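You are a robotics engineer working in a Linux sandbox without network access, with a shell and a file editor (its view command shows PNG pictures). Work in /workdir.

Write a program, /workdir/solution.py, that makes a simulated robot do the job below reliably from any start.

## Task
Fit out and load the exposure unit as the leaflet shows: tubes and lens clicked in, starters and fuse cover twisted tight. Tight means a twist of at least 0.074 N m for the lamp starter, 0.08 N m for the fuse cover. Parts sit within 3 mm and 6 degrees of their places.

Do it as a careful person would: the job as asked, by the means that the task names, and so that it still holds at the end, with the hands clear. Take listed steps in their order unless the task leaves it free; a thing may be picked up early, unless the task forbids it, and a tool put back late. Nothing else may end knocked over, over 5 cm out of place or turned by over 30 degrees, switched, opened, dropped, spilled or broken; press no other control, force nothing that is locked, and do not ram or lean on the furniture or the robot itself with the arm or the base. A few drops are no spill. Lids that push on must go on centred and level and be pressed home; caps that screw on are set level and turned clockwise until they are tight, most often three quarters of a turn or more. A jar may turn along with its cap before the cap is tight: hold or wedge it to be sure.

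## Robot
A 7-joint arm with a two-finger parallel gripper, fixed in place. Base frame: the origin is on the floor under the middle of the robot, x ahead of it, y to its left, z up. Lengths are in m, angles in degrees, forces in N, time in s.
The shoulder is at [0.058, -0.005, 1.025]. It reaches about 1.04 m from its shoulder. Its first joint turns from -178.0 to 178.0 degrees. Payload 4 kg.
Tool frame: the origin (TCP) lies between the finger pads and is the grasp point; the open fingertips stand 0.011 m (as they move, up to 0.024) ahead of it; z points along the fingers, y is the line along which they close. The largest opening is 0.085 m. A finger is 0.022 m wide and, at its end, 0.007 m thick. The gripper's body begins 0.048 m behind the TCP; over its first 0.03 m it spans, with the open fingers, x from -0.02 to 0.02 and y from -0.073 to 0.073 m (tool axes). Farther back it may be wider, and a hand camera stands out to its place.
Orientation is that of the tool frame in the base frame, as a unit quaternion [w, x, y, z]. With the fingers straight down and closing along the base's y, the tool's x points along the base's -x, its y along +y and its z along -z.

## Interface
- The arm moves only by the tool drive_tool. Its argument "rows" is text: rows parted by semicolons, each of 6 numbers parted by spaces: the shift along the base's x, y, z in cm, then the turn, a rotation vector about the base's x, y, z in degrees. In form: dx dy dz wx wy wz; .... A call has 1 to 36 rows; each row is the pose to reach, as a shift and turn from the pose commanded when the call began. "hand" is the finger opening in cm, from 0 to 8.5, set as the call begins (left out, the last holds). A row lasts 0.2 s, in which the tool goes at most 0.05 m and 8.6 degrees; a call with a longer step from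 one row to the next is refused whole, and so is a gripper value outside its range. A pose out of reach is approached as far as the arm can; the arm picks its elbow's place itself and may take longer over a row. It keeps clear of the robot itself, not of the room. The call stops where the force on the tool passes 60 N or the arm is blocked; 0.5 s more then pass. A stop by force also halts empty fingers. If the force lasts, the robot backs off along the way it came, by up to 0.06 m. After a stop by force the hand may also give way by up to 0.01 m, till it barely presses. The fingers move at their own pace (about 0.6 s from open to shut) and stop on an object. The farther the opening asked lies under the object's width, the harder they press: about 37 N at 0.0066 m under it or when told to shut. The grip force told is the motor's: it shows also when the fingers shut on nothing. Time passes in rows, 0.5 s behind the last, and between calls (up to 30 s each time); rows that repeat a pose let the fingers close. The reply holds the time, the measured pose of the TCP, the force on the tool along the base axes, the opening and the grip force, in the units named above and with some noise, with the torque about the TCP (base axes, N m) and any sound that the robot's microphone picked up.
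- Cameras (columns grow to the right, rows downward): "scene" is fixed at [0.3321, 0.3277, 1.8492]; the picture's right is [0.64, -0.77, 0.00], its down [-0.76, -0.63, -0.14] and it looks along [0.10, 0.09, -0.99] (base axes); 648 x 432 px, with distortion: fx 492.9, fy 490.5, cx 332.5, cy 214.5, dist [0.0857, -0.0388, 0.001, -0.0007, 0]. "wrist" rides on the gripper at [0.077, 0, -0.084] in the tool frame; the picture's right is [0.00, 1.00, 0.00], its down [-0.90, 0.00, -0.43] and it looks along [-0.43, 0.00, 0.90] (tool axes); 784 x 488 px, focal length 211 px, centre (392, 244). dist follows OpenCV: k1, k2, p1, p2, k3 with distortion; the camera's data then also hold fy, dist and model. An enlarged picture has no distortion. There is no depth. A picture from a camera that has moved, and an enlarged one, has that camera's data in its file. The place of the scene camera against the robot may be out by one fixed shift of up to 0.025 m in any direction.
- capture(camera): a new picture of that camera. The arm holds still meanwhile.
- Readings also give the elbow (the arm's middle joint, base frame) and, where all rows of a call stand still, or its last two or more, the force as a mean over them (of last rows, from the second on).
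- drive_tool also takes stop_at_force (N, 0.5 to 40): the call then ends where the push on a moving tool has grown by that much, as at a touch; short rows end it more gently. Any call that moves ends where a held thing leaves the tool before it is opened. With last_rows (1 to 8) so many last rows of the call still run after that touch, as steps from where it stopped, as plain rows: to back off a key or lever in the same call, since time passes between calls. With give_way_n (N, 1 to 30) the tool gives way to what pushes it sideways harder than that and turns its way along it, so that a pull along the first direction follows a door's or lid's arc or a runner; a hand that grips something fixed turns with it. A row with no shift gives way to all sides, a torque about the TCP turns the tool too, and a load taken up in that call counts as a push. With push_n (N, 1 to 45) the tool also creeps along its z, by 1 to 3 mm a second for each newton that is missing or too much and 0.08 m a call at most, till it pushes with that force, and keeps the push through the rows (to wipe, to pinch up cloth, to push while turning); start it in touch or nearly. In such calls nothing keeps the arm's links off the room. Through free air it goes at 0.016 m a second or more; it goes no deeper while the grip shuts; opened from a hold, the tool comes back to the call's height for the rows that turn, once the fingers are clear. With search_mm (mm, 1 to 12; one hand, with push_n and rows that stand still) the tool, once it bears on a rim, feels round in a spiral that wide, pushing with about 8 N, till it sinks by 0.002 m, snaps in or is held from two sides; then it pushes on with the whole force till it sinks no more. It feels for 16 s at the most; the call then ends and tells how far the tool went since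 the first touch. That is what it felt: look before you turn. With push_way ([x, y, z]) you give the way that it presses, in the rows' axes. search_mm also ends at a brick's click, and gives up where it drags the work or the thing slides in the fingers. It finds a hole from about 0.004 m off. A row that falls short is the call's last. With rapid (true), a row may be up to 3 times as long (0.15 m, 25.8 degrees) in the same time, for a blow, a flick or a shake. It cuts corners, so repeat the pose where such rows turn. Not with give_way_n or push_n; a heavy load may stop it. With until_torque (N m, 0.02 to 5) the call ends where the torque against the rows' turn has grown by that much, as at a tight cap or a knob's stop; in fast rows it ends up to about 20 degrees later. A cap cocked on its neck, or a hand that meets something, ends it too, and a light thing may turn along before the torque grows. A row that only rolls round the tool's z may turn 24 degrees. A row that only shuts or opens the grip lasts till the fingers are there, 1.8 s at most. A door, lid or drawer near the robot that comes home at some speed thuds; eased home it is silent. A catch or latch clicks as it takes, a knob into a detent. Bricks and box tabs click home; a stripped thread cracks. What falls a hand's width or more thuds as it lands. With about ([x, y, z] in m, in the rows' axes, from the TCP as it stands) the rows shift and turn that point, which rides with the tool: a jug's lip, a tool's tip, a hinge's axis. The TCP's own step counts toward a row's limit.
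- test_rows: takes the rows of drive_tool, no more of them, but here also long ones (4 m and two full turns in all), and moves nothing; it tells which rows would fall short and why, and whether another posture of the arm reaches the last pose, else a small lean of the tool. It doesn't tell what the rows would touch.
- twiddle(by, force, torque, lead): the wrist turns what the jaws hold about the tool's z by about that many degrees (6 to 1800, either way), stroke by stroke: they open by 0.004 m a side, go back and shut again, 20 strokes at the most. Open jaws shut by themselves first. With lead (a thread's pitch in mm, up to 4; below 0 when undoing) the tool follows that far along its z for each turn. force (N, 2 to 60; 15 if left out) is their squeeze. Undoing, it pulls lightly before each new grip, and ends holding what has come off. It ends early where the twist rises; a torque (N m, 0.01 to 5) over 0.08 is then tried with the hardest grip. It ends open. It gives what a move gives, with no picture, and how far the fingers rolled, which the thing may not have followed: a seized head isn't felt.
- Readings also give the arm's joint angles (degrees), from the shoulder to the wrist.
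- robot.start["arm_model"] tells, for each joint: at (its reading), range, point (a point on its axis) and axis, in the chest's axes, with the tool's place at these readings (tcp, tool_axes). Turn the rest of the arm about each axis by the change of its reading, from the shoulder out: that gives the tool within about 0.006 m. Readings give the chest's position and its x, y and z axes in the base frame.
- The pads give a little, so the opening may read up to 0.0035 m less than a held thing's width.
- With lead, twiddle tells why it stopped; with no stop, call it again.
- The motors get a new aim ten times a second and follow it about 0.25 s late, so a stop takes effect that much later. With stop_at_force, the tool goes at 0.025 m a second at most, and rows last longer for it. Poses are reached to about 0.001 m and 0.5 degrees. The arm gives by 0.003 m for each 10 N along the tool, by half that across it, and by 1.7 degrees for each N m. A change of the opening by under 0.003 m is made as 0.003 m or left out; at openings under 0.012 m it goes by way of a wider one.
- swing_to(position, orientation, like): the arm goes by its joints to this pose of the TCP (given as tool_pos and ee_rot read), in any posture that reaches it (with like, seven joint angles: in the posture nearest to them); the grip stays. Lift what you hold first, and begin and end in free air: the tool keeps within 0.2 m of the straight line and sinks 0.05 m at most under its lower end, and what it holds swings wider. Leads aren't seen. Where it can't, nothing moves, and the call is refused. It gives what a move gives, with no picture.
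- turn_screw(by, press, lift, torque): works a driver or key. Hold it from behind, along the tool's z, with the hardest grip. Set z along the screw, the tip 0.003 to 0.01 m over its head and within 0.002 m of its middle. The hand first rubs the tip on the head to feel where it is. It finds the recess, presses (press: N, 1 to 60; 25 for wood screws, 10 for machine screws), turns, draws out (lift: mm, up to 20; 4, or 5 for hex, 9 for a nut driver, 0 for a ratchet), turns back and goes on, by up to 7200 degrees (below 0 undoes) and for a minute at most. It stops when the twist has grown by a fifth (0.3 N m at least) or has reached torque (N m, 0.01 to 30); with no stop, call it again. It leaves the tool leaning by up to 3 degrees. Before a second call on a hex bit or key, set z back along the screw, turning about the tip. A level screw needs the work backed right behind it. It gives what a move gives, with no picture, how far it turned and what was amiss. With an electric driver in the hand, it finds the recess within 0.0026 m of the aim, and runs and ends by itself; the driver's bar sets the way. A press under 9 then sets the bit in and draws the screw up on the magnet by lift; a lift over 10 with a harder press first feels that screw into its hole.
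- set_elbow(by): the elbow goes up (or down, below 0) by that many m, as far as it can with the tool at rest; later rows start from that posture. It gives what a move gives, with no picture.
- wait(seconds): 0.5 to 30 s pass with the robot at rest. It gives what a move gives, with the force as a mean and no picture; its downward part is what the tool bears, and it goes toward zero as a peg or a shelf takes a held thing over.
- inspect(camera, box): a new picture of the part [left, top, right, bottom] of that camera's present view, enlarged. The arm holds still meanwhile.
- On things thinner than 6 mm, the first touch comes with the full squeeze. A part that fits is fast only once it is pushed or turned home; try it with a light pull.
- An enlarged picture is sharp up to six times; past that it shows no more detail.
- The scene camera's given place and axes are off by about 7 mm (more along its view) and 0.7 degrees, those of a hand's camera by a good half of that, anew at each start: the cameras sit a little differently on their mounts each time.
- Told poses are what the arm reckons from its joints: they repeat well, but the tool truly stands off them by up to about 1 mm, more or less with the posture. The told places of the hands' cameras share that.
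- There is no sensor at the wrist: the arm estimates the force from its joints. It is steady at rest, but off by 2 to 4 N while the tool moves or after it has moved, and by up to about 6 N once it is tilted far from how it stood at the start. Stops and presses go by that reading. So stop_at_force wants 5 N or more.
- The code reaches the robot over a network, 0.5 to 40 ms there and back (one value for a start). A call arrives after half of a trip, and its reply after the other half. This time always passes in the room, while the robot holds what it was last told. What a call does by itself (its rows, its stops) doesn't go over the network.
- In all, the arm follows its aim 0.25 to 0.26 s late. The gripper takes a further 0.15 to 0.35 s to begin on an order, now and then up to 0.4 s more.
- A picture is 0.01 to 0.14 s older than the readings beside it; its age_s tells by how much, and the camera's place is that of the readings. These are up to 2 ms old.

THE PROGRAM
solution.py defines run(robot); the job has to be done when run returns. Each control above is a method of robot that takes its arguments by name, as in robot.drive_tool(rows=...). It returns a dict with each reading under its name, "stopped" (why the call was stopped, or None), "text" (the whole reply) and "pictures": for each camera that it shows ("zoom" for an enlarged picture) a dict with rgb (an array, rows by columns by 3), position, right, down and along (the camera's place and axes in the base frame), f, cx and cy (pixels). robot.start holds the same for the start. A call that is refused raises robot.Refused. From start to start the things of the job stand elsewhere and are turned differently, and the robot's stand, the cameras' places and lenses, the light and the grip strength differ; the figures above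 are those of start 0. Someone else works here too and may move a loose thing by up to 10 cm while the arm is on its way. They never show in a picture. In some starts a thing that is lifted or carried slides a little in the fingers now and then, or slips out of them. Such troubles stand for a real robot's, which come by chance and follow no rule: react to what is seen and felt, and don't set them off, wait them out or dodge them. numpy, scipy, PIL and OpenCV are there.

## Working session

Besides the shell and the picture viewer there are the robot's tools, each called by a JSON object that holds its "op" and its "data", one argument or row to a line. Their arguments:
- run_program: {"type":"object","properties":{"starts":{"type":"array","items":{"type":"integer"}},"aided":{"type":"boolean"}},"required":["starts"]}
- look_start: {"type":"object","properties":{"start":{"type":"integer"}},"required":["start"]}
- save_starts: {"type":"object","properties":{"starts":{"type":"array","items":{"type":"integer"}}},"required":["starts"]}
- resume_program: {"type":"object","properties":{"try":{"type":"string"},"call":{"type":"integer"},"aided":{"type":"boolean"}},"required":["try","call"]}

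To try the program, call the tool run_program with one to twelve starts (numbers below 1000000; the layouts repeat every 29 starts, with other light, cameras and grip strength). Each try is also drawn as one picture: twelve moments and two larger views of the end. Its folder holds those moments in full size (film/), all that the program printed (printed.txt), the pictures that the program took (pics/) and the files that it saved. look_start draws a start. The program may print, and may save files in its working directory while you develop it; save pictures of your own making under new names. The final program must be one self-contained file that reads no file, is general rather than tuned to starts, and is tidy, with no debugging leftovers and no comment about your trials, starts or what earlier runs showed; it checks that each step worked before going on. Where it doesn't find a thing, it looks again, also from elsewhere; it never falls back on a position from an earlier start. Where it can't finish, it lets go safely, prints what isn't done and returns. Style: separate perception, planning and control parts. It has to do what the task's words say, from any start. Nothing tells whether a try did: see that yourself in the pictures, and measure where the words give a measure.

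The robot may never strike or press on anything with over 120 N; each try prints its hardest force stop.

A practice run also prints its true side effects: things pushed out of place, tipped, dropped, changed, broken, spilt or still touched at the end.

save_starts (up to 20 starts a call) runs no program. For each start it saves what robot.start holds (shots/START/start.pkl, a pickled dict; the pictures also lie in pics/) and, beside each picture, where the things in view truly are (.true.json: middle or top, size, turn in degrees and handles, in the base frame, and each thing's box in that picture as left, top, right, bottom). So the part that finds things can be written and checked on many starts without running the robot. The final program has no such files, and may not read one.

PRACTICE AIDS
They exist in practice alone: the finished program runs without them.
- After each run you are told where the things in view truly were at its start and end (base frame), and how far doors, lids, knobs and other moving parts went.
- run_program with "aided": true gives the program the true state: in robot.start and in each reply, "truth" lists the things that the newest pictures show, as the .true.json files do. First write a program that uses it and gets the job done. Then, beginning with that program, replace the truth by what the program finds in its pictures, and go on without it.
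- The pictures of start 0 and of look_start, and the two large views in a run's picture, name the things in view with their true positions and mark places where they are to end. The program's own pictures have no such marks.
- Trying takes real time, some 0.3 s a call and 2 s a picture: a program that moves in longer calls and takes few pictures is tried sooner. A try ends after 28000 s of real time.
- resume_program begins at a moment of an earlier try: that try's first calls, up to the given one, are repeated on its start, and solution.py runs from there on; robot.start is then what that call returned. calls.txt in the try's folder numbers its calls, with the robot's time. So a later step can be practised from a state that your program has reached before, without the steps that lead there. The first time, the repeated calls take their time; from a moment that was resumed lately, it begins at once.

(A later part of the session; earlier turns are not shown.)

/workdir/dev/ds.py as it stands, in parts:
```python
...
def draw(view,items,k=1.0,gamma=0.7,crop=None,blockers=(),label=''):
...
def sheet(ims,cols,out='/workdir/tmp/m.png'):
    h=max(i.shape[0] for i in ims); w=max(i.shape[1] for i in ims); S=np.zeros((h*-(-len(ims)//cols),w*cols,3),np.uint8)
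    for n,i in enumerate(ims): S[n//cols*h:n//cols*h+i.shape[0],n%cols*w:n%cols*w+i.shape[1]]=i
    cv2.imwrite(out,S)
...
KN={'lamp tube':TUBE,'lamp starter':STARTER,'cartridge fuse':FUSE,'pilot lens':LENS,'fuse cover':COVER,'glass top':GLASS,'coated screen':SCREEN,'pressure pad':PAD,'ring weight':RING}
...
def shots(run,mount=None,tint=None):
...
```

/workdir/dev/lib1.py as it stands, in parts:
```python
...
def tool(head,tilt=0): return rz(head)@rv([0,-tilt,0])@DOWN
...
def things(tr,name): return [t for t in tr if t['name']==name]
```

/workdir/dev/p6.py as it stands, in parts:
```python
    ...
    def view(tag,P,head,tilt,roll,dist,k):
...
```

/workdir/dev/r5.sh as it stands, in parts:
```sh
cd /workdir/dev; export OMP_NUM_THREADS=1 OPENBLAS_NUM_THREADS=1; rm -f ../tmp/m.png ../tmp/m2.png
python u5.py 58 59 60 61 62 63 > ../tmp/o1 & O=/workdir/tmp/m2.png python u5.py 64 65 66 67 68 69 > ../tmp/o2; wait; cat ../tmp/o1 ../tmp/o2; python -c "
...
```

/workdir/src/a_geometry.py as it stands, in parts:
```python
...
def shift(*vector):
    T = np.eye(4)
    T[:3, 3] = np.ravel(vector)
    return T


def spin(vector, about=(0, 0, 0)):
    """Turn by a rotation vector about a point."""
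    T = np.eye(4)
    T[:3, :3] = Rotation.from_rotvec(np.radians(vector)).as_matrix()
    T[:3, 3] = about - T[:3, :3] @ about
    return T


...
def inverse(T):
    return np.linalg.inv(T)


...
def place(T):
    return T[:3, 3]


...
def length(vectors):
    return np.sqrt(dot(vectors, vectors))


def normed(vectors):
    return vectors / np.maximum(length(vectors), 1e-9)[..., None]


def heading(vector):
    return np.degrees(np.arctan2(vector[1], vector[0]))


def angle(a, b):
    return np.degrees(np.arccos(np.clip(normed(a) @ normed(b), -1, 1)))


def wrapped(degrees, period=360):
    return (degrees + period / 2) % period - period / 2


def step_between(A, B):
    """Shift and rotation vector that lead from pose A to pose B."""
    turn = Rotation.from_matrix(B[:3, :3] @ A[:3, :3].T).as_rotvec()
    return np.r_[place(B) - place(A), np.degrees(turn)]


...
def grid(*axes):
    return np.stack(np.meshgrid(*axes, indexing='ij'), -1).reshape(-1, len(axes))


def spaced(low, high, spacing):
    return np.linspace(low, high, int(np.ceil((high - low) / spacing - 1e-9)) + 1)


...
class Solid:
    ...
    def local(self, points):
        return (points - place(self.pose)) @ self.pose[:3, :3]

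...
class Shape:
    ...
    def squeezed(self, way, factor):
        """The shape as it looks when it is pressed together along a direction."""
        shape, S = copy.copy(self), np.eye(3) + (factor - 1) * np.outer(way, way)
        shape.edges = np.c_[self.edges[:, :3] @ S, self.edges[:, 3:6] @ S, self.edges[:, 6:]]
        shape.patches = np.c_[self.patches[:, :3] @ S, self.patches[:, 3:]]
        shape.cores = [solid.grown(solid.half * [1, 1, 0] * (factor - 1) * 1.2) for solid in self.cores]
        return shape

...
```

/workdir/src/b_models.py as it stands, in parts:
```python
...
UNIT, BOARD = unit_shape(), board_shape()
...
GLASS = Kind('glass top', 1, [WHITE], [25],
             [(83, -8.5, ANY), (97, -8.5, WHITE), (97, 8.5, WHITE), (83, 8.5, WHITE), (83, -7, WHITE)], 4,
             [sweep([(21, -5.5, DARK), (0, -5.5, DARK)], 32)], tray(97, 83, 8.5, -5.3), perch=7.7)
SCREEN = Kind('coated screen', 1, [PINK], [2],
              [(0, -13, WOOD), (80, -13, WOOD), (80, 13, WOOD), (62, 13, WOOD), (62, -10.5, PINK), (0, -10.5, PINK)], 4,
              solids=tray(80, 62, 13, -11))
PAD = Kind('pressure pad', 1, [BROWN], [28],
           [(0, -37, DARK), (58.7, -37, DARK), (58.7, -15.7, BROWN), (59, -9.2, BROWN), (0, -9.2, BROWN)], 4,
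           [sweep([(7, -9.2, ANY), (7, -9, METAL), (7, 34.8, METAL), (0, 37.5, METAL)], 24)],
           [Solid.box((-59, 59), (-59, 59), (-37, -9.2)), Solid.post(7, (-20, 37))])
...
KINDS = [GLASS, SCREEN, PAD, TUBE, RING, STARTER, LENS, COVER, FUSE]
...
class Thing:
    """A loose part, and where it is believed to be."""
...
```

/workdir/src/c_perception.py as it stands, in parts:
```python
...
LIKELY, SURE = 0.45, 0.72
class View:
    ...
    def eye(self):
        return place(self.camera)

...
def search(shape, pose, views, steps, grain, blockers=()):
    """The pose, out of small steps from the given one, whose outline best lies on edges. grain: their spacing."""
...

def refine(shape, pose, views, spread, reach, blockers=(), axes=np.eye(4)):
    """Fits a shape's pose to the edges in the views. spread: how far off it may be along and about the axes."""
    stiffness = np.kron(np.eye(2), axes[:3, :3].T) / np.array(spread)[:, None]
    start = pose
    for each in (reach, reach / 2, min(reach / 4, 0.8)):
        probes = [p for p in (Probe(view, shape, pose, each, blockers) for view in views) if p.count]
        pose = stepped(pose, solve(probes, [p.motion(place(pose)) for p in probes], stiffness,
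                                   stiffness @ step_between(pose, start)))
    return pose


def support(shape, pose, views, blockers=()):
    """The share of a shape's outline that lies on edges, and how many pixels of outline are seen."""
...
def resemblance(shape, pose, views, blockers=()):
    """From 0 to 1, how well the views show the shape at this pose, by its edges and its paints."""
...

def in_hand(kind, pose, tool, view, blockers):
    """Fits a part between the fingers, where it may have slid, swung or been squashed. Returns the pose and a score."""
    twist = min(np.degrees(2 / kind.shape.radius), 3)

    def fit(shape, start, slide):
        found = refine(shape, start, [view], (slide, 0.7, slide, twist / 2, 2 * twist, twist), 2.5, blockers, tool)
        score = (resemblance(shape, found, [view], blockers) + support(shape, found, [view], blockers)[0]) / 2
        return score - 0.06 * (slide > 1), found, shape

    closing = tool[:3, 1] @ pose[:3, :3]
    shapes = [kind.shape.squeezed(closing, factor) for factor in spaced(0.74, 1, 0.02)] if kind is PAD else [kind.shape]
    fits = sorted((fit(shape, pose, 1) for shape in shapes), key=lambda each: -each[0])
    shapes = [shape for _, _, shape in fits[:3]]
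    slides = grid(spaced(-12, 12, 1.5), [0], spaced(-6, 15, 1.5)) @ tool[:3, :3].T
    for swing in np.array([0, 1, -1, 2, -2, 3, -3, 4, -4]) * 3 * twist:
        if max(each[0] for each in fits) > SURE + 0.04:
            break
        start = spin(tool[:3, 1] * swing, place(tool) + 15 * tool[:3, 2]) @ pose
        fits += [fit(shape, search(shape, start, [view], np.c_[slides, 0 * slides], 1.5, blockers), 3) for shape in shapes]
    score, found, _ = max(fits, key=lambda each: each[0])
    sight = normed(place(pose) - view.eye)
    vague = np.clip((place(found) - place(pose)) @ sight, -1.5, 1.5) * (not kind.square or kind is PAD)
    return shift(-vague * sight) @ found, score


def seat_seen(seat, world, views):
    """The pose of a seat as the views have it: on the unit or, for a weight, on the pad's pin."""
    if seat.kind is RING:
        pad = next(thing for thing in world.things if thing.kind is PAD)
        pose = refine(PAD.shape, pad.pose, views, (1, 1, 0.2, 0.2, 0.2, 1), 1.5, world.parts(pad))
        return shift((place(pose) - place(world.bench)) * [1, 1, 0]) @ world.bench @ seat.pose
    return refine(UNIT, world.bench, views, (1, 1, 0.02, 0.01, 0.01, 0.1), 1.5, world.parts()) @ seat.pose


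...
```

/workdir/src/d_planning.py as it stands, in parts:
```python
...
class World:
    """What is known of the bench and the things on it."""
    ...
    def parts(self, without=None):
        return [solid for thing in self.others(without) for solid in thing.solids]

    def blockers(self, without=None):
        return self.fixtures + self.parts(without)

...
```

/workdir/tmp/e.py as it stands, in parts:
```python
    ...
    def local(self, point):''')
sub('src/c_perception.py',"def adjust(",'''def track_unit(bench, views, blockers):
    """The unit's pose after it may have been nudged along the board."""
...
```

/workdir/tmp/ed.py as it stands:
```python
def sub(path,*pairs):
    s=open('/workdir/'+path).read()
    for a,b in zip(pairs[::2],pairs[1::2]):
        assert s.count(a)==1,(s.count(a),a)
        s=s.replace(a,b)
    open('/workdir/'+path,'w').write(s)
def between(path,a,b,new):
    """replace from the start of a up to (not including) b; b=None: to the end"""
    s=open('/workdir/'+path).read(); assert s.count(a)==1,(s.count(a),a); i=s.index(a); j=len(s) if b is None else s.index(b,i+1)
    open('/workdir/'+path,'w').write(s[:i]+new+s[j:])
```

```bash
cd /workdir/tmp; cat > e1.py <<'E'
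from ed import *
C='src/c_perception.py'
sub(C,'''def refine(shape, pose, views, spread, reach, blockers=(), axes=np.eye(4)):
    """Fits a shape's pose to the edges in the views. spread: how far off it may be along and about the axes."""
    stiffness = np.kron(np.eye(2), axes[:3, :3].T) / np.array(spread)[:, None]
''','''def refine(shape, pose, views, spread, reach, blockers=(), pivot=None):
    """Fits a shape's pose to the edges in the views. spread: how far off it may be along and about the pivot's axes."""
    pivot, lever = shift(place(pose)) if pivot is None else pivot, np.eye(6)
    lever[:3, 3:] = np.radians(np.cross(np.eye(3), place(pivot) - place(pose))).T
    stiffness = np.kron(np.eye(2), pivot[:3, :3].T) @ lever / np.array(spread)[:, None]
''')
between(C,'def in_hand(','def seat_seen(','''def in_hand(kind, pose, tool, view, blockers):
    """Fits a part between the fingers, where it may have slid, swung or been squashed. Returns the pose and a score."""
    twist = min(np.degrees(2 / kind.shape.radius), 3)
    pads = tool @ shift(15 * Z)

    def fit(shape, start, has_slid):
        play = 3 if has_slid else 0.1 if kind.square else 1
        found = refine(shape, start, [view], (play, min(play, 0.7), play, 1, 2, 1), 2.5 + 2 * kind.square, blockers, pads)
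        score = (resemblance(shape, found, [view], blockers) + support(shape, found, [view], blockers)[0]) / 2
        return score - 0.06 * has_slid, found, shape

    closing = tool[:3, 1] @ pose[:3, :3]
    shapes = [kind.shape.squeezed(closing, factor) for factor in spaced(0.74, 1, 0.02)] if kind is PAD else [kind.shape]
    fits = sorted((fit(shape, pose, False) for shape in shapes), key=lambda each: -each[0])
    shapes = [shape for _, _, shape in fits[:3]]
    slides = grid(spaced(-12, 12, 1.5), [0], spaced(-6, 15, 1.5)) @ tool[:3, :3].T
    for swing in np.array([0, 1, -1, 2, -2, 3, -3, 4, -4]) * 3 * twist:
        if max(each[0] for each in fits) > SURE + 0.04:
            break
        start = spin(tool[:3, 1] * swing, place(pads)) @ pose
        fits += [fit(shape, search(shape, start, [view], np.c_[slides, 0 * slides], 1.5, blockers), True) for shape in shapes]
    score, found, _ = max(fits, key=lambda each: each[0])
    sight = normed(place(pose) - view.eye)
    vague = np.clip((place(found) - place(pose)) @ sight, -1.5, 1.5) * (not kind.square)
    return shift(-vague * sight) @ found, score


''')
E
python e1.py; cd ../dev; cat > t9.py <<'E'
from ds import *
K={k.name:k for k in KINDS}; want=sys.argv[2:]; res={}
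for run in sorted(glob.glob('/workdir/runs/'+sys.argv[1])):
  V=shots(os.path.basename(run)); grip=None
  for i,e in enumerate(V.log):
    h=[k for k,x in enumerate(e['things']) if x[3]]
    if not h: grip=None; continue
    w=World(e['bench']); w.things=[Thing(K[n],T) for n,T,f,_ in e['things']]; th=w.things[h[0]]
    if want and not any(a in th.kind.name for a in want): continue
    if grip is None: grip=e['grip']
    v=V[i]; th.pose=e['tool']@inverse(grip)
    t=min([t for t in e['truth'] if KN.get(t['name']) is th.kind],key=lambda t:length(np.array(t['centre'])*1000-place(th.pose)),default=None)
    if t is None: continue
    p,s=in_hand(th.kind,th.pose,e['tool'],v,w.blockers(th)); R=e['bench'][:3,:3]; c=np.array(t['centre'])*1000
    if s>0.5: grip=inverse(p)@e['tool']
    res.setdefault(th.kind.name,[]).append(np.r_[(place(th.pose)-c)@R,(place(p)-c)@R,s])
    if want: print(run[-10:],e['call'],th.kind.name[-6:],'prior',((place(th.pose)-c)@R).round(1),'err',((place(p)-c)@R).round(1),'tilt %.1f/%s'%(angle(p[:3,2],Z),t['tilt']),'yaw %.1f'%wrapped(heading(p[:3,0])-t['yaw'],90),'s %.2f'%s)
for k,r in res.items(): r=np.array(r); print(k,len(r),'mean',r.mean(0),'sd',r.std(0),'min s',r[:,6].min().round(2))
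E
export OMP_NUM_THREADS=1 OPENBLAS_NUM_THREADS=1; python t9.py '018_*' top screen pad; python t9.py '018_*'
```

```text
018_start0 490 ss top prior [-0.6 -0.2  2.4] err [-1.2  0.  -4.6] tilt 0.3/2 yaw -1.1 s 0.74
018_start0 492 ss top prior [-0.9  0.8 -3.9] err [-1.   0.8 -4.2] tilt 0.3/3 yaw -0.6 s 0.75
018_start0 494 ss top prior [-1.3  0.4 -3.6] err [-1.2  0.3 -4.2] tilt 0.7/3 yaw -0.6 s 0.75
018_start0 512 screen prior [ 0.3 -0.4 -1.9] err [ 0.1 -0.3 -1.5] tilt 0.2/0 yaw 0.3 s 0.74
018_start0 514 screen prior [-0.2  0.2 -1.2] err [-0.3  0.1 -1.4] tilt 0.5/1 yaw -0.5 s 0.76
018_start0 544 screen prior [ 0.1 -0.  -1.4] err [-0.2 -0.1 -1.1] tilt 0.3/0 yaw -0.4 s 0.76
018_start0 553 screen prior [-0.6  0.2 -0.1] err [ 0.1  0.1 -0.7] tilt 8.7/9 yaw -0.6 s 0.75
018_start0 555 screen prior [-0.4 -0.6 -1.1] err [-0.  -0.6 -1.1] tilt 0.8/1 yaw -0.6 s 0.80
018_start0 559 screen prior [-0.5  0.2 -1. ] err [ 0.6  0.2 -1.5] tilt 8.0/8 yaw 0.3 s 0.76
018_start0 561 screen prior [ 0.3  0.1 -1.1] err [ 0.4  0.1 -1. ] tilt 0.7/1 yaw 0.2 s 0.77
018_start0 565 screen prior [-0.6 -0.2 -1.6] err [-0.3 -0.1 -1.1] tilt 8.2/8 yaw 0.2 s 0.74
018_start0 592 screen prior [ 0.4 -0.2 -1.2] err [ 0.4 -0.1 -0.6] tilt 0.4/0 yaw -0.6 s 0.79
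018_start0 596 screen prior [-1.4 -0.1 -0.3] err [-0.2 -0.1 -3.1] tilt 12.0/11 yaw -1.0 s 0.73
018_start0 598 screen prior [ 0.8  0.7 -2.8] err [ 0.8  1.1 -2.7] tilt 0.3/1 yaw -0.4 s 0.76
018_start0 600 screen prior [ 0.1  2.2 -4.4] err [ 0.5  1.3 -2.9] tilt 2.3/1 yaw -0.9 s 0.82
018_start0 627 screen prior [ 0.5  0.6 -0.6] err [ 0.3  0.6 -0.1] tilt 0.5/0 yaw -0.5 s 0.74
018_start0 630 screen prior [-0.1 -0.1 -0.6] err [ 0.1 -0.3 -0.7] tilt 1.1/1 yaw -0.6 s 0.77
018_start0 660 screen prior [-0.5 -0.1 -0.9] err [ 0.  -0.1 -0.8] tilt 0.3/0 yaw -0.4 s 0.81
018_start0 664 screen prior [-0.2  0.4 -0.7] err [ 0.5 -0.1 -0.6] tilt 9.3/9 yaw -0.5 s 0.75
018_start0 693 screen prior [-0.1  0.1 -1.6] err [ 0.   0.1 -1.2] tilt 0.4/0 yaw -0.5 s 0.78
018_start0 700 screen prior [-0.7  0.4 -0.8] err [ 0.4  0.5 -0.6] tilt 12.0/12 yaw 0.1 s 0.75
18_start11 533 ss top prior [ 1.1 -0.1  4.9] err [ 0.9 -0.4  3.9] tilt 0.6/3 yaw 0.0 s 0.75
18_start11 535 ss top prior [ 0.8 -1.8  4.7] err [ 0.8 -1.6  4.4] tilt 0.1/2 yaw 0.0 s 0.69
18_start11 565 ss top prior [ 0.8 -0.3  0.5] err [ 0.8 -0.4 -0.8] tilt 1.1/1 yaw -0.0 s 0.84
18_start11 567 ss top prior [ 0.4 -0.3  0.2] err [ 0.5 -0.3 -0.2] tilt 0.8/1 yaw -0.0 s 0.81
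18_start11 586 screen prior [ 0.7 -0.7 -1.7] err [ 0.7 -0.7 -1.2] tilt 0.4/0 yaw -0.3 s 0.88
18_start11 588 screen prior [ 0.5 -0.5 -0.4] err [ 0.4 -0.5 -0.6] tilt 0.1/0 yaw -0.4 s 0.86
18_start11 607 re pad prior [-0.  -0.1  3.3] err [ 9.8 -0.3 13.7] tilt 4.2/1 yaw -4.3 s 0.69
18_start11 609 re pad prior [ 9.8 -1.  13.3] err [19.2 -0.9 19. ] tilt 4.2/2 yaw -2.4 s 0.42
18_start11 639 re pad prior [ 0.7 -0.1 -0.3] err [ 0.7 -0.1 -7. ] tilt 1.0/0 yaw -0.3 s 0.79
18_start11 641 re pad prior [-0.  -0.5 -6.9] err [ 0.  -0.3 -6.9] tilt 0.3/1 yaw 0.0 s 0.64
18_start11 667 re pad prior [1.1 0.1 0.2] err [0.9 0.2 0.2] tilt 1.2/0 yaw 0.2 s 0.78
18_start11 669 re pad prior [ 0.9 -0.2  0.8] err [ 0.9 -0.3  0.9] tilt 0.5/1 yaw 0.0 s 0.66
18_start12 409 ss top prior [-0.2 -0.9  1.7] err [-0.3 -1.1 -0.7] tilt 1.6/2 yaw -0.1 s 0.79
18_start12 411 ss top prior [-0.5 -0.6  0.6] err [-0.4 -0.6 -0.2] tilt 0.6/1 yaw -0.2 s 0.84
18_start12 429 screen prior [-0.8 -0.3 -1.2] err [-0.6 -0.3 -1.3] tilt 0.4/0 yaw -0.0 s 0.90
18_start12 431 screen prior [-0.4 -0.5 -0.8] err [-0.5 -0.3 -0.6] tilt 0.1/0 yaw 0.1 s 0.84
18_start12 450 re pad prior [-0.6 -0.6 -1. ] err [-0.6 -0.5 -1. ] tilt 0.2/0 yaw 0.4 s 0.94
18_start12 452 re pad prior [-0.2 -0.2 -0.8] err [-0.3 -0.2 -0.9] tilt 0.2/0 yaw 0.2 s 0.88
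018_start5 522 ss top prior [-0.8  0.4  0.6] err [-0.1 -0.1 -1.2] tilt 1.4/1 yaw 0.1 s 0.70
018_start5 524 ss top prior [ 0.3 -0.2  0.1] err [ 0.9 -0.3 -0.3] tilt 0.5/1 yaw -0.2 s 0.77
018_start5 549 ss top prior [-0.2  0.6  1.5] err [ 0.2  0.5 -0.5] tilt 1.4/1 yaw -0.2 s 0.84
018_start5 553 ss top prior [0.9 0.2 0. ] err [ 0.6  0.2 -0.4] tilt 0.6/0 yaw -0.2 s 0.89
018_start5 571 screen prior [ 0.4  0.5 -0.9] err [ 0.4  0.5 -1.1] tilt 0.4/0 yaw -0.3 s 0.77
018_start5 574 screen prior [ 0.4  0.5 -0.1] err [-0.   0.2 -0.4] tilt 0.2/0 yaw -0.4 s 0.77
018_start5 592 re pad prior [ 0.4  0.3 -0.7] err [0.3 1.3 1.8] tilt 0.5/0 yaw 0.0 s 0.76
018_start5 595 re pad prior [0.2 1.4 1.6] err [ 0.   0.7 -1.7] tilt 1.7/1 yaw 0.0 s 0.80
glass top 13 mean [-0.01 -0.16  0.75  0.04 -0.24 -0.69  0.78] sd [0.74 0.68 2.46 0.76 0.62 2.6  0.06] min s 0.69
coated screen 24 mean [-0.08  0.11 -1.19  0.15  0.05 -1.15  0.78] sd [0.53 0.58 0.91 0.36 0.47 0.75 0.04] min s 0.73
pressure pad 10 mean [ 1.23 -0.08  0.95  3.1  -0.04  1.79  0.74] sd [2.89 0.61 4.84 6.09 0.62 7.9  0.14] min s 0.42
lamp tube 32 mean [ 0.14  0.11 -0.54  0.16  0.05 -0.57  0.79] sd [0.63 0.43 0.55 0.55 0.42 0.49 0.07] min s 0.62
lamp starter 66 mean [ 0.08  0.04 -0.51  0.    0.09 -0.48  0.91] sd [0.74 0.65 1.25 0.65 0.62 1.22 0.1 ] min s 0.61
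fuse 8 mean [ 0.09 -0.16 -0.54  0.09 -0.14 -0.59  0.82] sd [0.51 0.12 0.5  0.36 0.16 0.46 0.1 ] min s 0.63
pilot lens 8 mean [ 0.29 -0.15 -0.55  0.3  -0.18 -0.59  0.97] sd [0.72 0.41 0.62 0.7  0.34 0.63 0.03] min s 0.89
fuse cover 14 mean [ 0.5  -0.52 -1.36  0.38 -0.67 -1.25  0.77] sd [0.69 0.64 1.26 0.45 0.51 1.19 0.13] min s 0.52
glass top 13 mean [-0.01 -0.16  0.75  0.04 -0.24 -0.69  0.78] sd [0.74 0.68 2.46 0.76 0.62 2.6  0.06] min s 0.69
coated screen 24 mean [-0.08  0.11 -1.19  0.15  0.05 -1.15  0.78] sd [0.53 0.58 0.91 0.36 0.47 0.75 0.04] min s 0.73
pressure pad 10 mean [ 1.23 -0.08  0.95  3.1  -0.04  1.79  0.74] sd [2.89 0.61 4.84 6.09 0.62 7.9  0.14] min s 0.42
ring weight 12 mean [ 0.19 -0.03 -0.2   0.13 -0.15 -0.21  0.94] sd [0.78 0.56 0.36 0.64 0.53 0.36 0.03] min s 0.88
```

```bash
cd /workdir/dev; export OMP_NUM_THREADS=1 OPENBLAS_NUM_THREADS=1; cat > t10.py <<'E'
from ds import *
K={k.name:k for k in KINDS}; ims=[]
for a in sys.argv[1:]:
    run,c=a.split(':'); V=shots(run); i=[e['call'] for e in V.log].index(int(c)); e=V.log[i]; v=V[i]
    w=World(e['bench']); w.things=[Thing(K[n],T) for n,T,f,_ in e['things']]; th=[t for t,x in zip(w.things,e['things']) if x[3]][0]
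    p,s=in_hand(th.kind,th.pose,e['tool'],v,w.blockers(th))
    ims.append(draw(v,[(th.kind.shape,th.pose),(th.kind.shape,p)],1,0.8,blockers=w.blockers(th),label=a))
sheet(ims,2)
E
python t10.py 018_start0:490 018_start11:533 018_start11:607 018_start11:639
```

```text
(no output)
```

View /workdir/tmp/m.png

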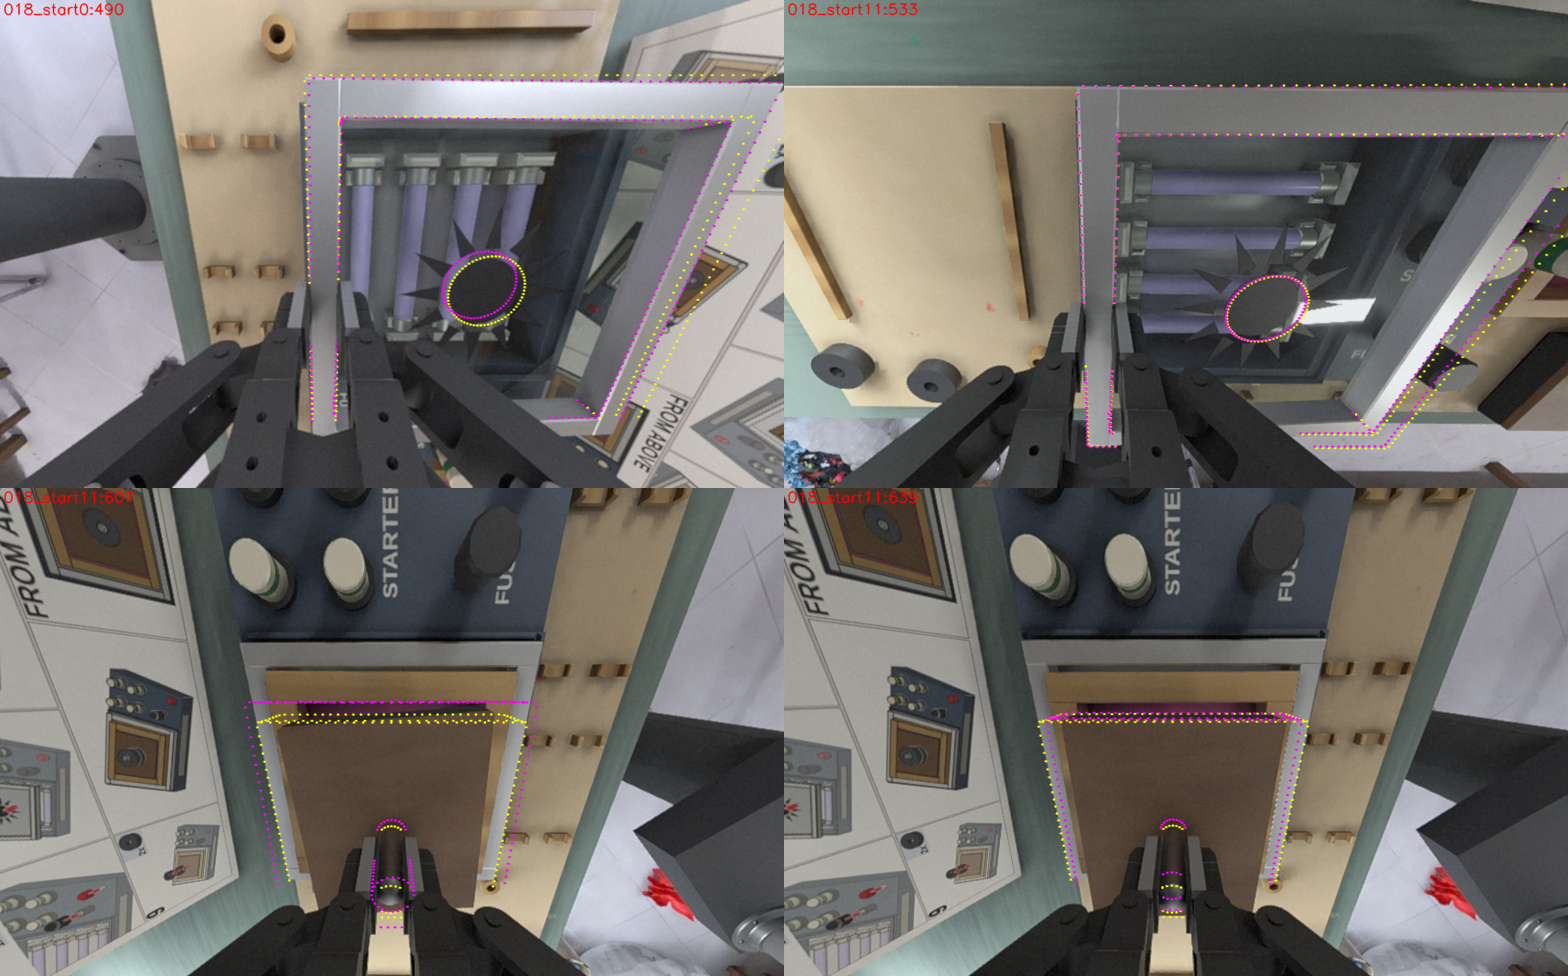

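```bash
cd /workdir/tmp; cat > e1.py <<'E'
from ed import *
C='src/c_perception.py'
between(C,'def in_hand(','def seat_seen(','''def in_hand(kind, pose, tool, view, blockers):
    """Fits a part between the fingers, where it may sag, slide down, swing or be squashed. Returns its pose and a score."""
    twist, pads = min(np.degrees(2 / kind.shape.radius), 3), tool @ shift(15 * Z)
    sags = spaced(-5, 5, 0.5) if kind in (GLASS, SCREEN) else [0]
    down = normed(np.cross(tool[:3, 1], np.cross(tool[:3, 1], Z)))
    slides = [down * far + np.cross(tool[:3, 1], down) * off for far, off in grid(*[spaced(-15, 15, 1.5)] * 2)
              if far >= 0 and abs(off) <= 3 + 0.7 * far * (not kind.square)]

    def fit(shape, swing=None):
        has_slid, start = swing is not None, spin(tool[:3, 1] * (swing or 0), place(pads)) @ pose
        steps = [step_between(start, spin(tool[:3, 0] * sag, place(pads)) @ start) for sag in sags]
        steps = np.array([step + np.r_[slide, 0, 0, 0] for step in steps for slide in (slides if has_slid else [0 * Z])])
        play = 2 if has_slid else 0.1 if kind.square else 1
        found = refine(shape, search(shape, start, [view], steps, 1.5, blockers), [view],
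                       (play, min(play, 0.7), play, twist / 2, 2 * twist, twist), 2.5, blockers, pads)
        score = (resemblance(shape, found, [view], blockers) + support(shape, found, [view], blockers)[0]) / 2
        return score - 0.06 * has_slid, found, shape

    closing = tool[:3, 1] @ pose[:3, :3]
    shapes = [kind.shape.squeezed(closing, factor) for factor in spaced(0.74, 1, 0.02)] if kind is PAD else [kind.shape]
    fits = sorted(map(fit, shapes), key=lambda each: -each[0])
    shapes = [shape for _, _, shape in fits[:3]]
    for swing in np.array([0, 1, -1, 2, -2, 3, -3, 4, -4]) * 3 * twist:
        if max(each[0] for each in fits) < SURE + 0.04:
            fits += [fit(shape, swing) for shape in shapes]
    score, found, _ = max(fits, key=lambda each: each[0])
    sight = normed(place(pose) - view.eye)
    vague = np.clip((place(found) - place(pose)) @ sight, -1.5, 1.5) * (not kind.square)
    return shift(-vague * sight) @ found, score


''')
E
python e1.py; cd ../dev; export OMP_NUM_THREADS=1 OPENBLAS_NUM_THREADS=1; python t9.py '018_*' top pad;  python t9.py '015_*0' top pad; python t9.py '018_*'; cat > t11.py <<'E'
from ds import *
K={k.name:k for k in KINDS}
for run in sorted(glob.glob('/workdir/runs/'+sys.argv[1])):
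  V=shots(os.path.basename(run)); first=True; out=[]
  for i,e in enumerate(V.log):
    h=[k for k,x in enumerate(e['things']) if x[3]]
    if not h: first=True; continue
    if not first or (run.endswith('start0') and e['call']>513): continue
    first=False; w=World(e['bench']); w.things=[Thing(K[n],T) for n,T,f,_ in e['things']]; th=w.things[h[0]]; v=V[i]
    if abs(w.local(place(th.pose))[0]-51)>155 or abs(w.local(place(th.pose))[1])>100: continue
    th.pose,_=in_hand(th.kind,th.pose,e['tool'],v,w.blockers(th))
    B=refine(UNIT,w.bench,[v],(2,2,0.01,0.001,0.001,0.7),2,w.parts()); s,n=support(UNIT,B,[v],w.parts())
    out.append('%s %.2f/%d %s'%(th.kind.name[-4:],s,n,step_between(w.bench,B)[[0,1,5]].round(1)))
  print(run[-8:],'; '.join(out))
E
python t11.py '018_*' | sed -E 's/ +/ /g'
```

```text
018_start0 490 ss top prior [-0.6 -0.2  2.4] err [-0.9 -0.1 -3.5] tilt 0.7/2 yaw -0.9 s 0.71
018_start0 492 ss top prior [-0.6  0.7 -2.8] err [-0.7  0.7 -3.1] tilt 0.8/3 yaw -0.5 s 0.75
018_start0 494 ss top prior [-1.   0.3 -2.5] err [-0.9  0.2 -3.2] tilt 1.3/3 yaw -0.5 s 0.73
18_start11 533 ss top prior [ 1.1 -0.1  4.9] err [ 0.4 -0.1  0.3] tilt 2.9/3 yaw 0.2 s 0.79
18_start11 535 ss top prior [ 0.3 -1.5  1.1] err [ 0.4 -1.2  0.8] tilt 2.4/2 yaw 0.2 s 0.84
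18_start11 565 ss top prior [ 0.8 -0.3  0.5] err [ 0.8 -0.5 -0.8] tilt 1.1/1 yaw -0.0 s 0.84
18_start11 567 ss top prior [ 0.4 -0.3  0.2] err [ 0.5 -0.3 -0.2] tilt 0.8/1 yaw -0.0 s 0.81
18_start11 607 re pad prior [-0.  -0.1  3.3] err [ 1.7 -0.2  4.7] tilt 1.5/1 yaw -0.3 s 0.72
18_start11 609 re pad prior [ 1.9 -0.3  4.2] err [ 1.5 -0.7  0.4] tilt 1.0/2 yaw -0.5 s 0.66
18_start11 639 re pad prior [ 0.7 -0.1 -0.3] err [ 0.8 -0.1 -6.9] tilt 1.1/0 yaw -0.4 s 0.80
18_start11 641 re pad prior [ 0.1 -0.5 -6.8] err [ 0.1 -0.3 -6.8] tilt 0.3/1 yaw 0.1 s 0.62
18_start11 667 re pad prior [1.1 0.1 0.2] err [0.9 0.2 0.1] tilt 1.2/0 yaw 0.2 s 0.78
18_start11 669 re pad prior [ 0.9 -0.2  0.8] err [ 0.9 -0.3  0.9] tilt 0.4/1 yaw 0.1 s 0.66
18_start12 409 ss top prior [-0.2 -0.9  1.7] err [-0.4 -1.1 -0.9] tilt 1.5/2 yaw -0.2 s 0.84
18_start12 411 ss top prior [-0.5 -0.6  0.5] err [-0.5 -0.6 -0.3] tilt 0.5/1 yaw -0.2 s 0.82
18_start12 450 re pad prior [-0.6 -0.6 -1. ] err [-0.6 -0.5 -1. ] tilt 0.2/0 yaw 0.4 s 0.95
18_start12 452 re pad prior [-0.2 -0.3 -0.8] err [-0.3 -0.2 -0.9] tilt 0.2/0 yaw 0.2 s 0.88
018_start5 522 ss top prior [-0.8  0.4  0.6] err [-0.4  0.1 -1.4] tilt 1.3/1 yaw -0.3 s 0.72
018_start5 524 ss top prior [-0.   0.  -0.1] err [ 0.1  0.7 -3.4] tilt 1.2/1 yaw -0.6 s 0.74
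018_start5 549 ss top prior [-0.2  0.6  1.5] err [ 0.2  0.4 -0.5] tilt 1.4/1 yaw -0.2 s 0.84
018_start5 553 ss top prior [0.8 0.2 0. ] err [ 0.6  0.2 -0.4] tilt 0.6/0 yaw -0.2 s 0.87
018_start5 592 re pad prior [ 0.4  0.3 -0.7] err [0.3 1.1 1.4] tilt 1.2/0 yaw 0.1 s 0.77
018_start5 595 re pad prior [0.3 1.2 1.3] err [ 0.   0.7 -1.7] tilt 1.6/1 yaw -0.0 s 0.81
glass top 13 mean [-0.03 -0.14  0.62 -0.06 -0.12 -1.27  0.79] sd [0.65 0.59 1.89 0.57 0.56 1.44 0.05] min s 0.71
pressure pad 10 mean [ 0.46 -0.04  0.01  0.55 -0.03 -0.97  0.76] sd [0.69 0.49 2.82 0.7  0.54 3.38 0.1 ] min s 0.62
15_start10 533 ss top prior [ 0.2 -0.1  3.3] err [-0.1 -0.1 -0. ] tilt 2.0/2 yaw -0.6 s 0.85
15_start10 535 ss top prior [-0.4 -0.  -0.1] err [-0.4 -0.2 -0.3] tilt 0.4/1 yaw 0.4 s 0.86
15_start10 573 re pad prior [-0.2  0.5  0.4] err [-0.  -0.5  0. ] tilt 1.0/0 yaw -0.4 s 0.77
15_start10 575 re pad prior [ 0.3 -1.3 -1. ] err [ 0.2 -1.2 -1. ] tilt 1.2/3 yaw -0.7 s 0.81
15_start10 577 re pad prior [-0.5 -0.5 -1.1] err [-0.4 -0.5 -1.1] tilt 2.8/4 yaw -0.7 s 0.79
15_start10 579 re pad prior [ 0.5 -0.8 -0.9] err [ 0.4 -0.7 -0.9] tilt 4.3/6 yaw -0.7 s 0.83
15_start10 581 re pad prior [-0.2 -0.5 -0.9] err [-0.2 -0.6 -0.9] tilt 6.2/7 yaw -0.9 s 0.80
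15_start10 583 re pad prior [-0.4 -0.8 -1. ] err [-0.4 -0.8 -1. ] tilt 8.1/9 yaw -1.1 s 0.84
15_start10 585 re pad prior [-0.7 -0.5 -0.9] err [-0.8 -0.4 -0.9] tilt 10.5/12 yaw -1.9 s 0.80
15_start10 620 re pad prior [-0.3  0.7 -1.5] err [-0.4  1.  -1.5] tilt 1.4/0 yaw -0.1 s 0.74
15_start10 622 re pad prior [-0.1  0.4 -1.5] err [ 0.1 -0.  -1.5] tilt 1.0/1 yaw 0.3 s 0.72
glass top 2 mean [-0.08 -0.05  1.63 -0.26 -0.13 -0.13  0.85] sd [0.33 0.01 1.69 0.12 0.05 0.13 0.  ] min s 0.85
pressure pad 9 mean [-0.17 -0.31 -0.93 -0.15 -0.4  -0.97  0.79] sd [0.36 0.64 0.52 0.35 0.6  0.42 0.04] min s 0.72
lamp tube 32 mean [ 0.16  0.1  -0.56  0.17  0.05 -0.58  0.79] sd [0.61 0.43 0.56 0.55 0.42 0.49 0.07] min s 0.62
lamp starter 66 mean [ 0.12 -0.   -0.51  0.1  -0.   -0.5   0.91] sd [0.67 0.57 1.25 0.58 0.49 1.21 0.1 ] min s 0.61
fuse 8 mean [ 0.08 -0.15 -0.54  0.09 -0.14 -0.59  0.81] sd [0.52 0.12 0.5  0.37 0.16 0.46 0.11] min s 0.63
pilot lens 8 mean [ 0.24 -0.16 -0.57  0.24 -0.18 -0.61  0.97] sd [0.69 0.4  0.61 0.69 0.32 0.62 0.03] min s 0.92
fuse cover 14 mean [ 0.48 -0.56 -1.35  0.34 -0.74 -1.28  0.79] sd [0.7  0.67 1.25 0.46 0.54 1.22 0.12] min s 0.53
glass top 13 mean [-0.03 -0.14  0.62 -0.06 -0.12 -1.27  0.79] sd [0.65 0.59 1.89 0.57 0.56 1.44 0.05] min s 0.71
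coated screen 24 mean [-0.12  0.13 -1.24  0.07  0.11 -1.33  0.78] sd [0.55 0.57 0.94 0.45 0.49 0.93 0.04] min s 0.73
pressure pad 10 mean [ 0.46 -0.04  0.01  0.55 -0.03 -0.97  0.76] sd [0.69 0.49 2.82 0.7  0.54 3.38 0.1 ] min s 0.62
ring weight 12 mean [ 0.19 -0.03 -0.2   0.13 -0.15 -0.21  0.94] sd [0.78 0.56 0.36 0.64 0.53 0.36 0.03] min s 0.88
8_start0 tube 0.60/2775 [-0.6 -0.1 0. ]; tube 0.65/4058 [ 0.6 0.2 -0. ]; tube 0.75/3800 [-0.1 -0.2 -0.1]; tube 0.69/3457 [-0.2 0.2 -0.1]; rter 0.69/4457 [0.5 0.6 0.1]; rter 0.76/3414 [ 0. -0.4 0. ]; rter 0.71/5866 [ 0.3 0.4 -0.2]; rter 0.73/5450 [-0.1 -0.1 -0. ]; fuse 0.67/5445 [-0.2 -0.3 -0. ]; lens 0.74/4547 [ 0.4 -0. 0.1]; over 0.71/4913 [-0.1 -0. 0.1]; top 0.96/238 [ 0.3 -0.8 -0.1]; reen 0.77/527 [0.3 0.6 0.2]
_start11 tube 0.70/4574 [-0.1 0.3 0. ]; tube 0.67/3355 [ 0.4 -0.4 -0. ]; tube 0.72/4949 [-0.3 0.2 0. ]; tube 0.73/4612 [ 0.5 0.3 -0. ]; rter 0.70/5596 [-1. -0.3 -0.1]; rter 0.77/5444 [ 0.1 -0.2 -0. ]; rter 0.69/4682 [0.3 0.3 0. ]; rter 0.78/6074 [-0.2 -0.2 -0. ]; fuse 0.80/4839 [ 0.5 0.5 -0.1]; lens 0.78/4273 [-0.3 -0.4 0. ]; over 0.69/3416 [ 0.4 0.5 -0. ]; top 0.88/408 [-0. -2. 0.2]; top 0.39/988 [ 1. 2.2 -0.1]; reen 0.87/2152 [-0. -0.2 -0.1]; pad 0.85/1594 [-0.2 0.5 -0.1]; pad 0.83/2043 [-0.1 -0.7 0.3]; pad 0.85/1660 [-0.2 0.3 -0. ]; ight 0.83/2163 [ 0.1 0.2 -0.2]; ight 0.81/1174 [ 0.1 -0.3 0. ]
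_start12 tube 0.68/3652 [ 0.1 -0.1 -0.1]; tube 0.71/3338 [ 0.4 -0.3 0. ]; tube 0.77/4480 [-0.4 0.2 0. ]; tube 0.81/4230 [0. 0. 0.]; rter 0.82/4306 [-0.2 0.7 -0. ]; rter 0.76/5642 [ 0.1 -0.5 -0.1]; rter 0.79/5400 [ 0.2 0.1 -0. ]; rter 0.83/4897 [ 0.1 -0.3 -0. ]; fuse 0.85/4195 [ 0.6 -0. 0. ]; lens 0.84/4046 [-0.2 -0.2 -0. ]; over 0.83/4867 [-0.3 0.5 0. ]; top 0.88/313 [-0.3 -0.2 -0.1]; reen 0.88/1014 [ 1.3 -1. -0.1]; pad 0.71/1648 [-0.6 0.8 0.2]; ight 0.90/1895 [ 0.3 -0.1 -0. ]; ight 0.84/2011 [ 0.4 -0.5 -0.1]
8_start5 tube 0.69/3677 [ 0.3 -0. 0. ]; tube 0.65/3978 [-0.2 0.8 0. ]; tube 0.71/4458 [ 0.2 -0.7 -0. ]; tube 0.72/3928 [-0.6 0.2 0. ]; rter 0.77/5961 [ 0.3 0.8 -0.1]; rter 0.79/5002 [-0.3 -0.2 -0. ]; rter 0.70/5172 [ 0.3 -0. -0. ]; rter 0.70/4847 [ 0. -0.1 -0.1]; fuse 0.72/5287 [ 0.3 -0.1 0. ]; lens 0.80/3855 [ 0. -0.1 0.1]; over 0.79/4229 [ 0.3 -0.3 -0. ]; top 0.97/213 [-0.9 -0.5 -0.1]; top 0.57/754 [ 1.5 0.2 -0.1]; reen 0.92/2003 [-0.3 0.2 0.1]; pad 0.94/2612 [-0.3 -0.2 -0. ]; ight 0.94/2066 [0.1 0. 0. ]; ight 0.93/2445 [-0.4 0.3 0. ]
```

```bash
cd /workdir/dev; export OMP_NUM_THREADS=1 OPENBLAS_NUM_THREADS=1; cat > t12.py <<'E'
from ds import *
K={k.name:k for k in KINDS}; ims=[]
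V=shots('018_start0'); i=[e['call'] for e in V.log].index(490); e=V.log[i]; v=V[i]
th=[Thing(K[n],T) for n,T,f,h in e['things'] if h][0]; tool=e['tool']; pads=tool@shift(15*Z)
t=[t for t in e['truth'] if t['name']=='glass top'][0]; print(t)
best=[]
for sx in np.arange(-4,4.1,0.5):
  for sy in np.arange(-4,4.1,0.5):
    p=spin(tool[:3,0]*sx+tool[:3,1]*sy,place(pads))@th.pose
    p=refine(GLASS.shape,p,[v],(0.3,0.3,0.3,0.3,0.3,0.5),1.5,(),pads)
    best.append((support(GLASS.shape,p,[v])[0],sx,sy,p))
best.sort(key=lambda b:-b[0])
for b in best[:5]: print(b[:3],step_between(th.pose,b[3]),place(b[3])-np.array(t['centre'])*1000,angle(b[3][:3,2],Z))
cv2.imwrite('../tmp/m.png',draw(v,[(GLASS.shape,best[0][3])],2,0.8))
E
python t12.py
```

```text
{'name': 'glass top', 'centre': [0.536, 0.549, 0.851], 'size': [0.194, 0.194, 0.017], 'yaw': -45.0, 'tilt': 2, 'foot_top_z': [0.838, 0.864]}
(np.float64(0.7259611857428305), np.float64(2.0), np.float64(-0.5)) [-0.1  -0.43 -3.13 -1.4   1.43 -0.1 ] [-0.67 -0.15 -0.7 ] 2.3087136621871793
(np.float64(0.7257609191769598), np.float64(2.5), np.float64(-0.5)) [-0.09 -0.44 -3.08 -1.43  1.48 -0.1 ] [-0.65 -0.15 -0.65] 2.362537426346385
(np.float64(0.7238051686546544), np.float64(2.5), np.float64(1.0)) [-0.1  -0.5  -3.11 -1.06  1.87 -0.05] [-0.67 -0.22 -0.68] 2.4080883024964375
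(np.float64(0.7233898833865798), np.float64(2.0), np.float64(0.5)) [-0.12 -0.47 -3.23 -1.15  1.74 -0.07] [-0.68 -0.18 -0.8 ] 2.3561423820743883
(np.float64(0.7217933385127204), np.float64(2.0), np.float64(1.0)) [-0.13 -0.49 -3.17 -1.03  1.82 -0.04] [-0.69 -0.21 -0.74] 2.3528696372618554
```

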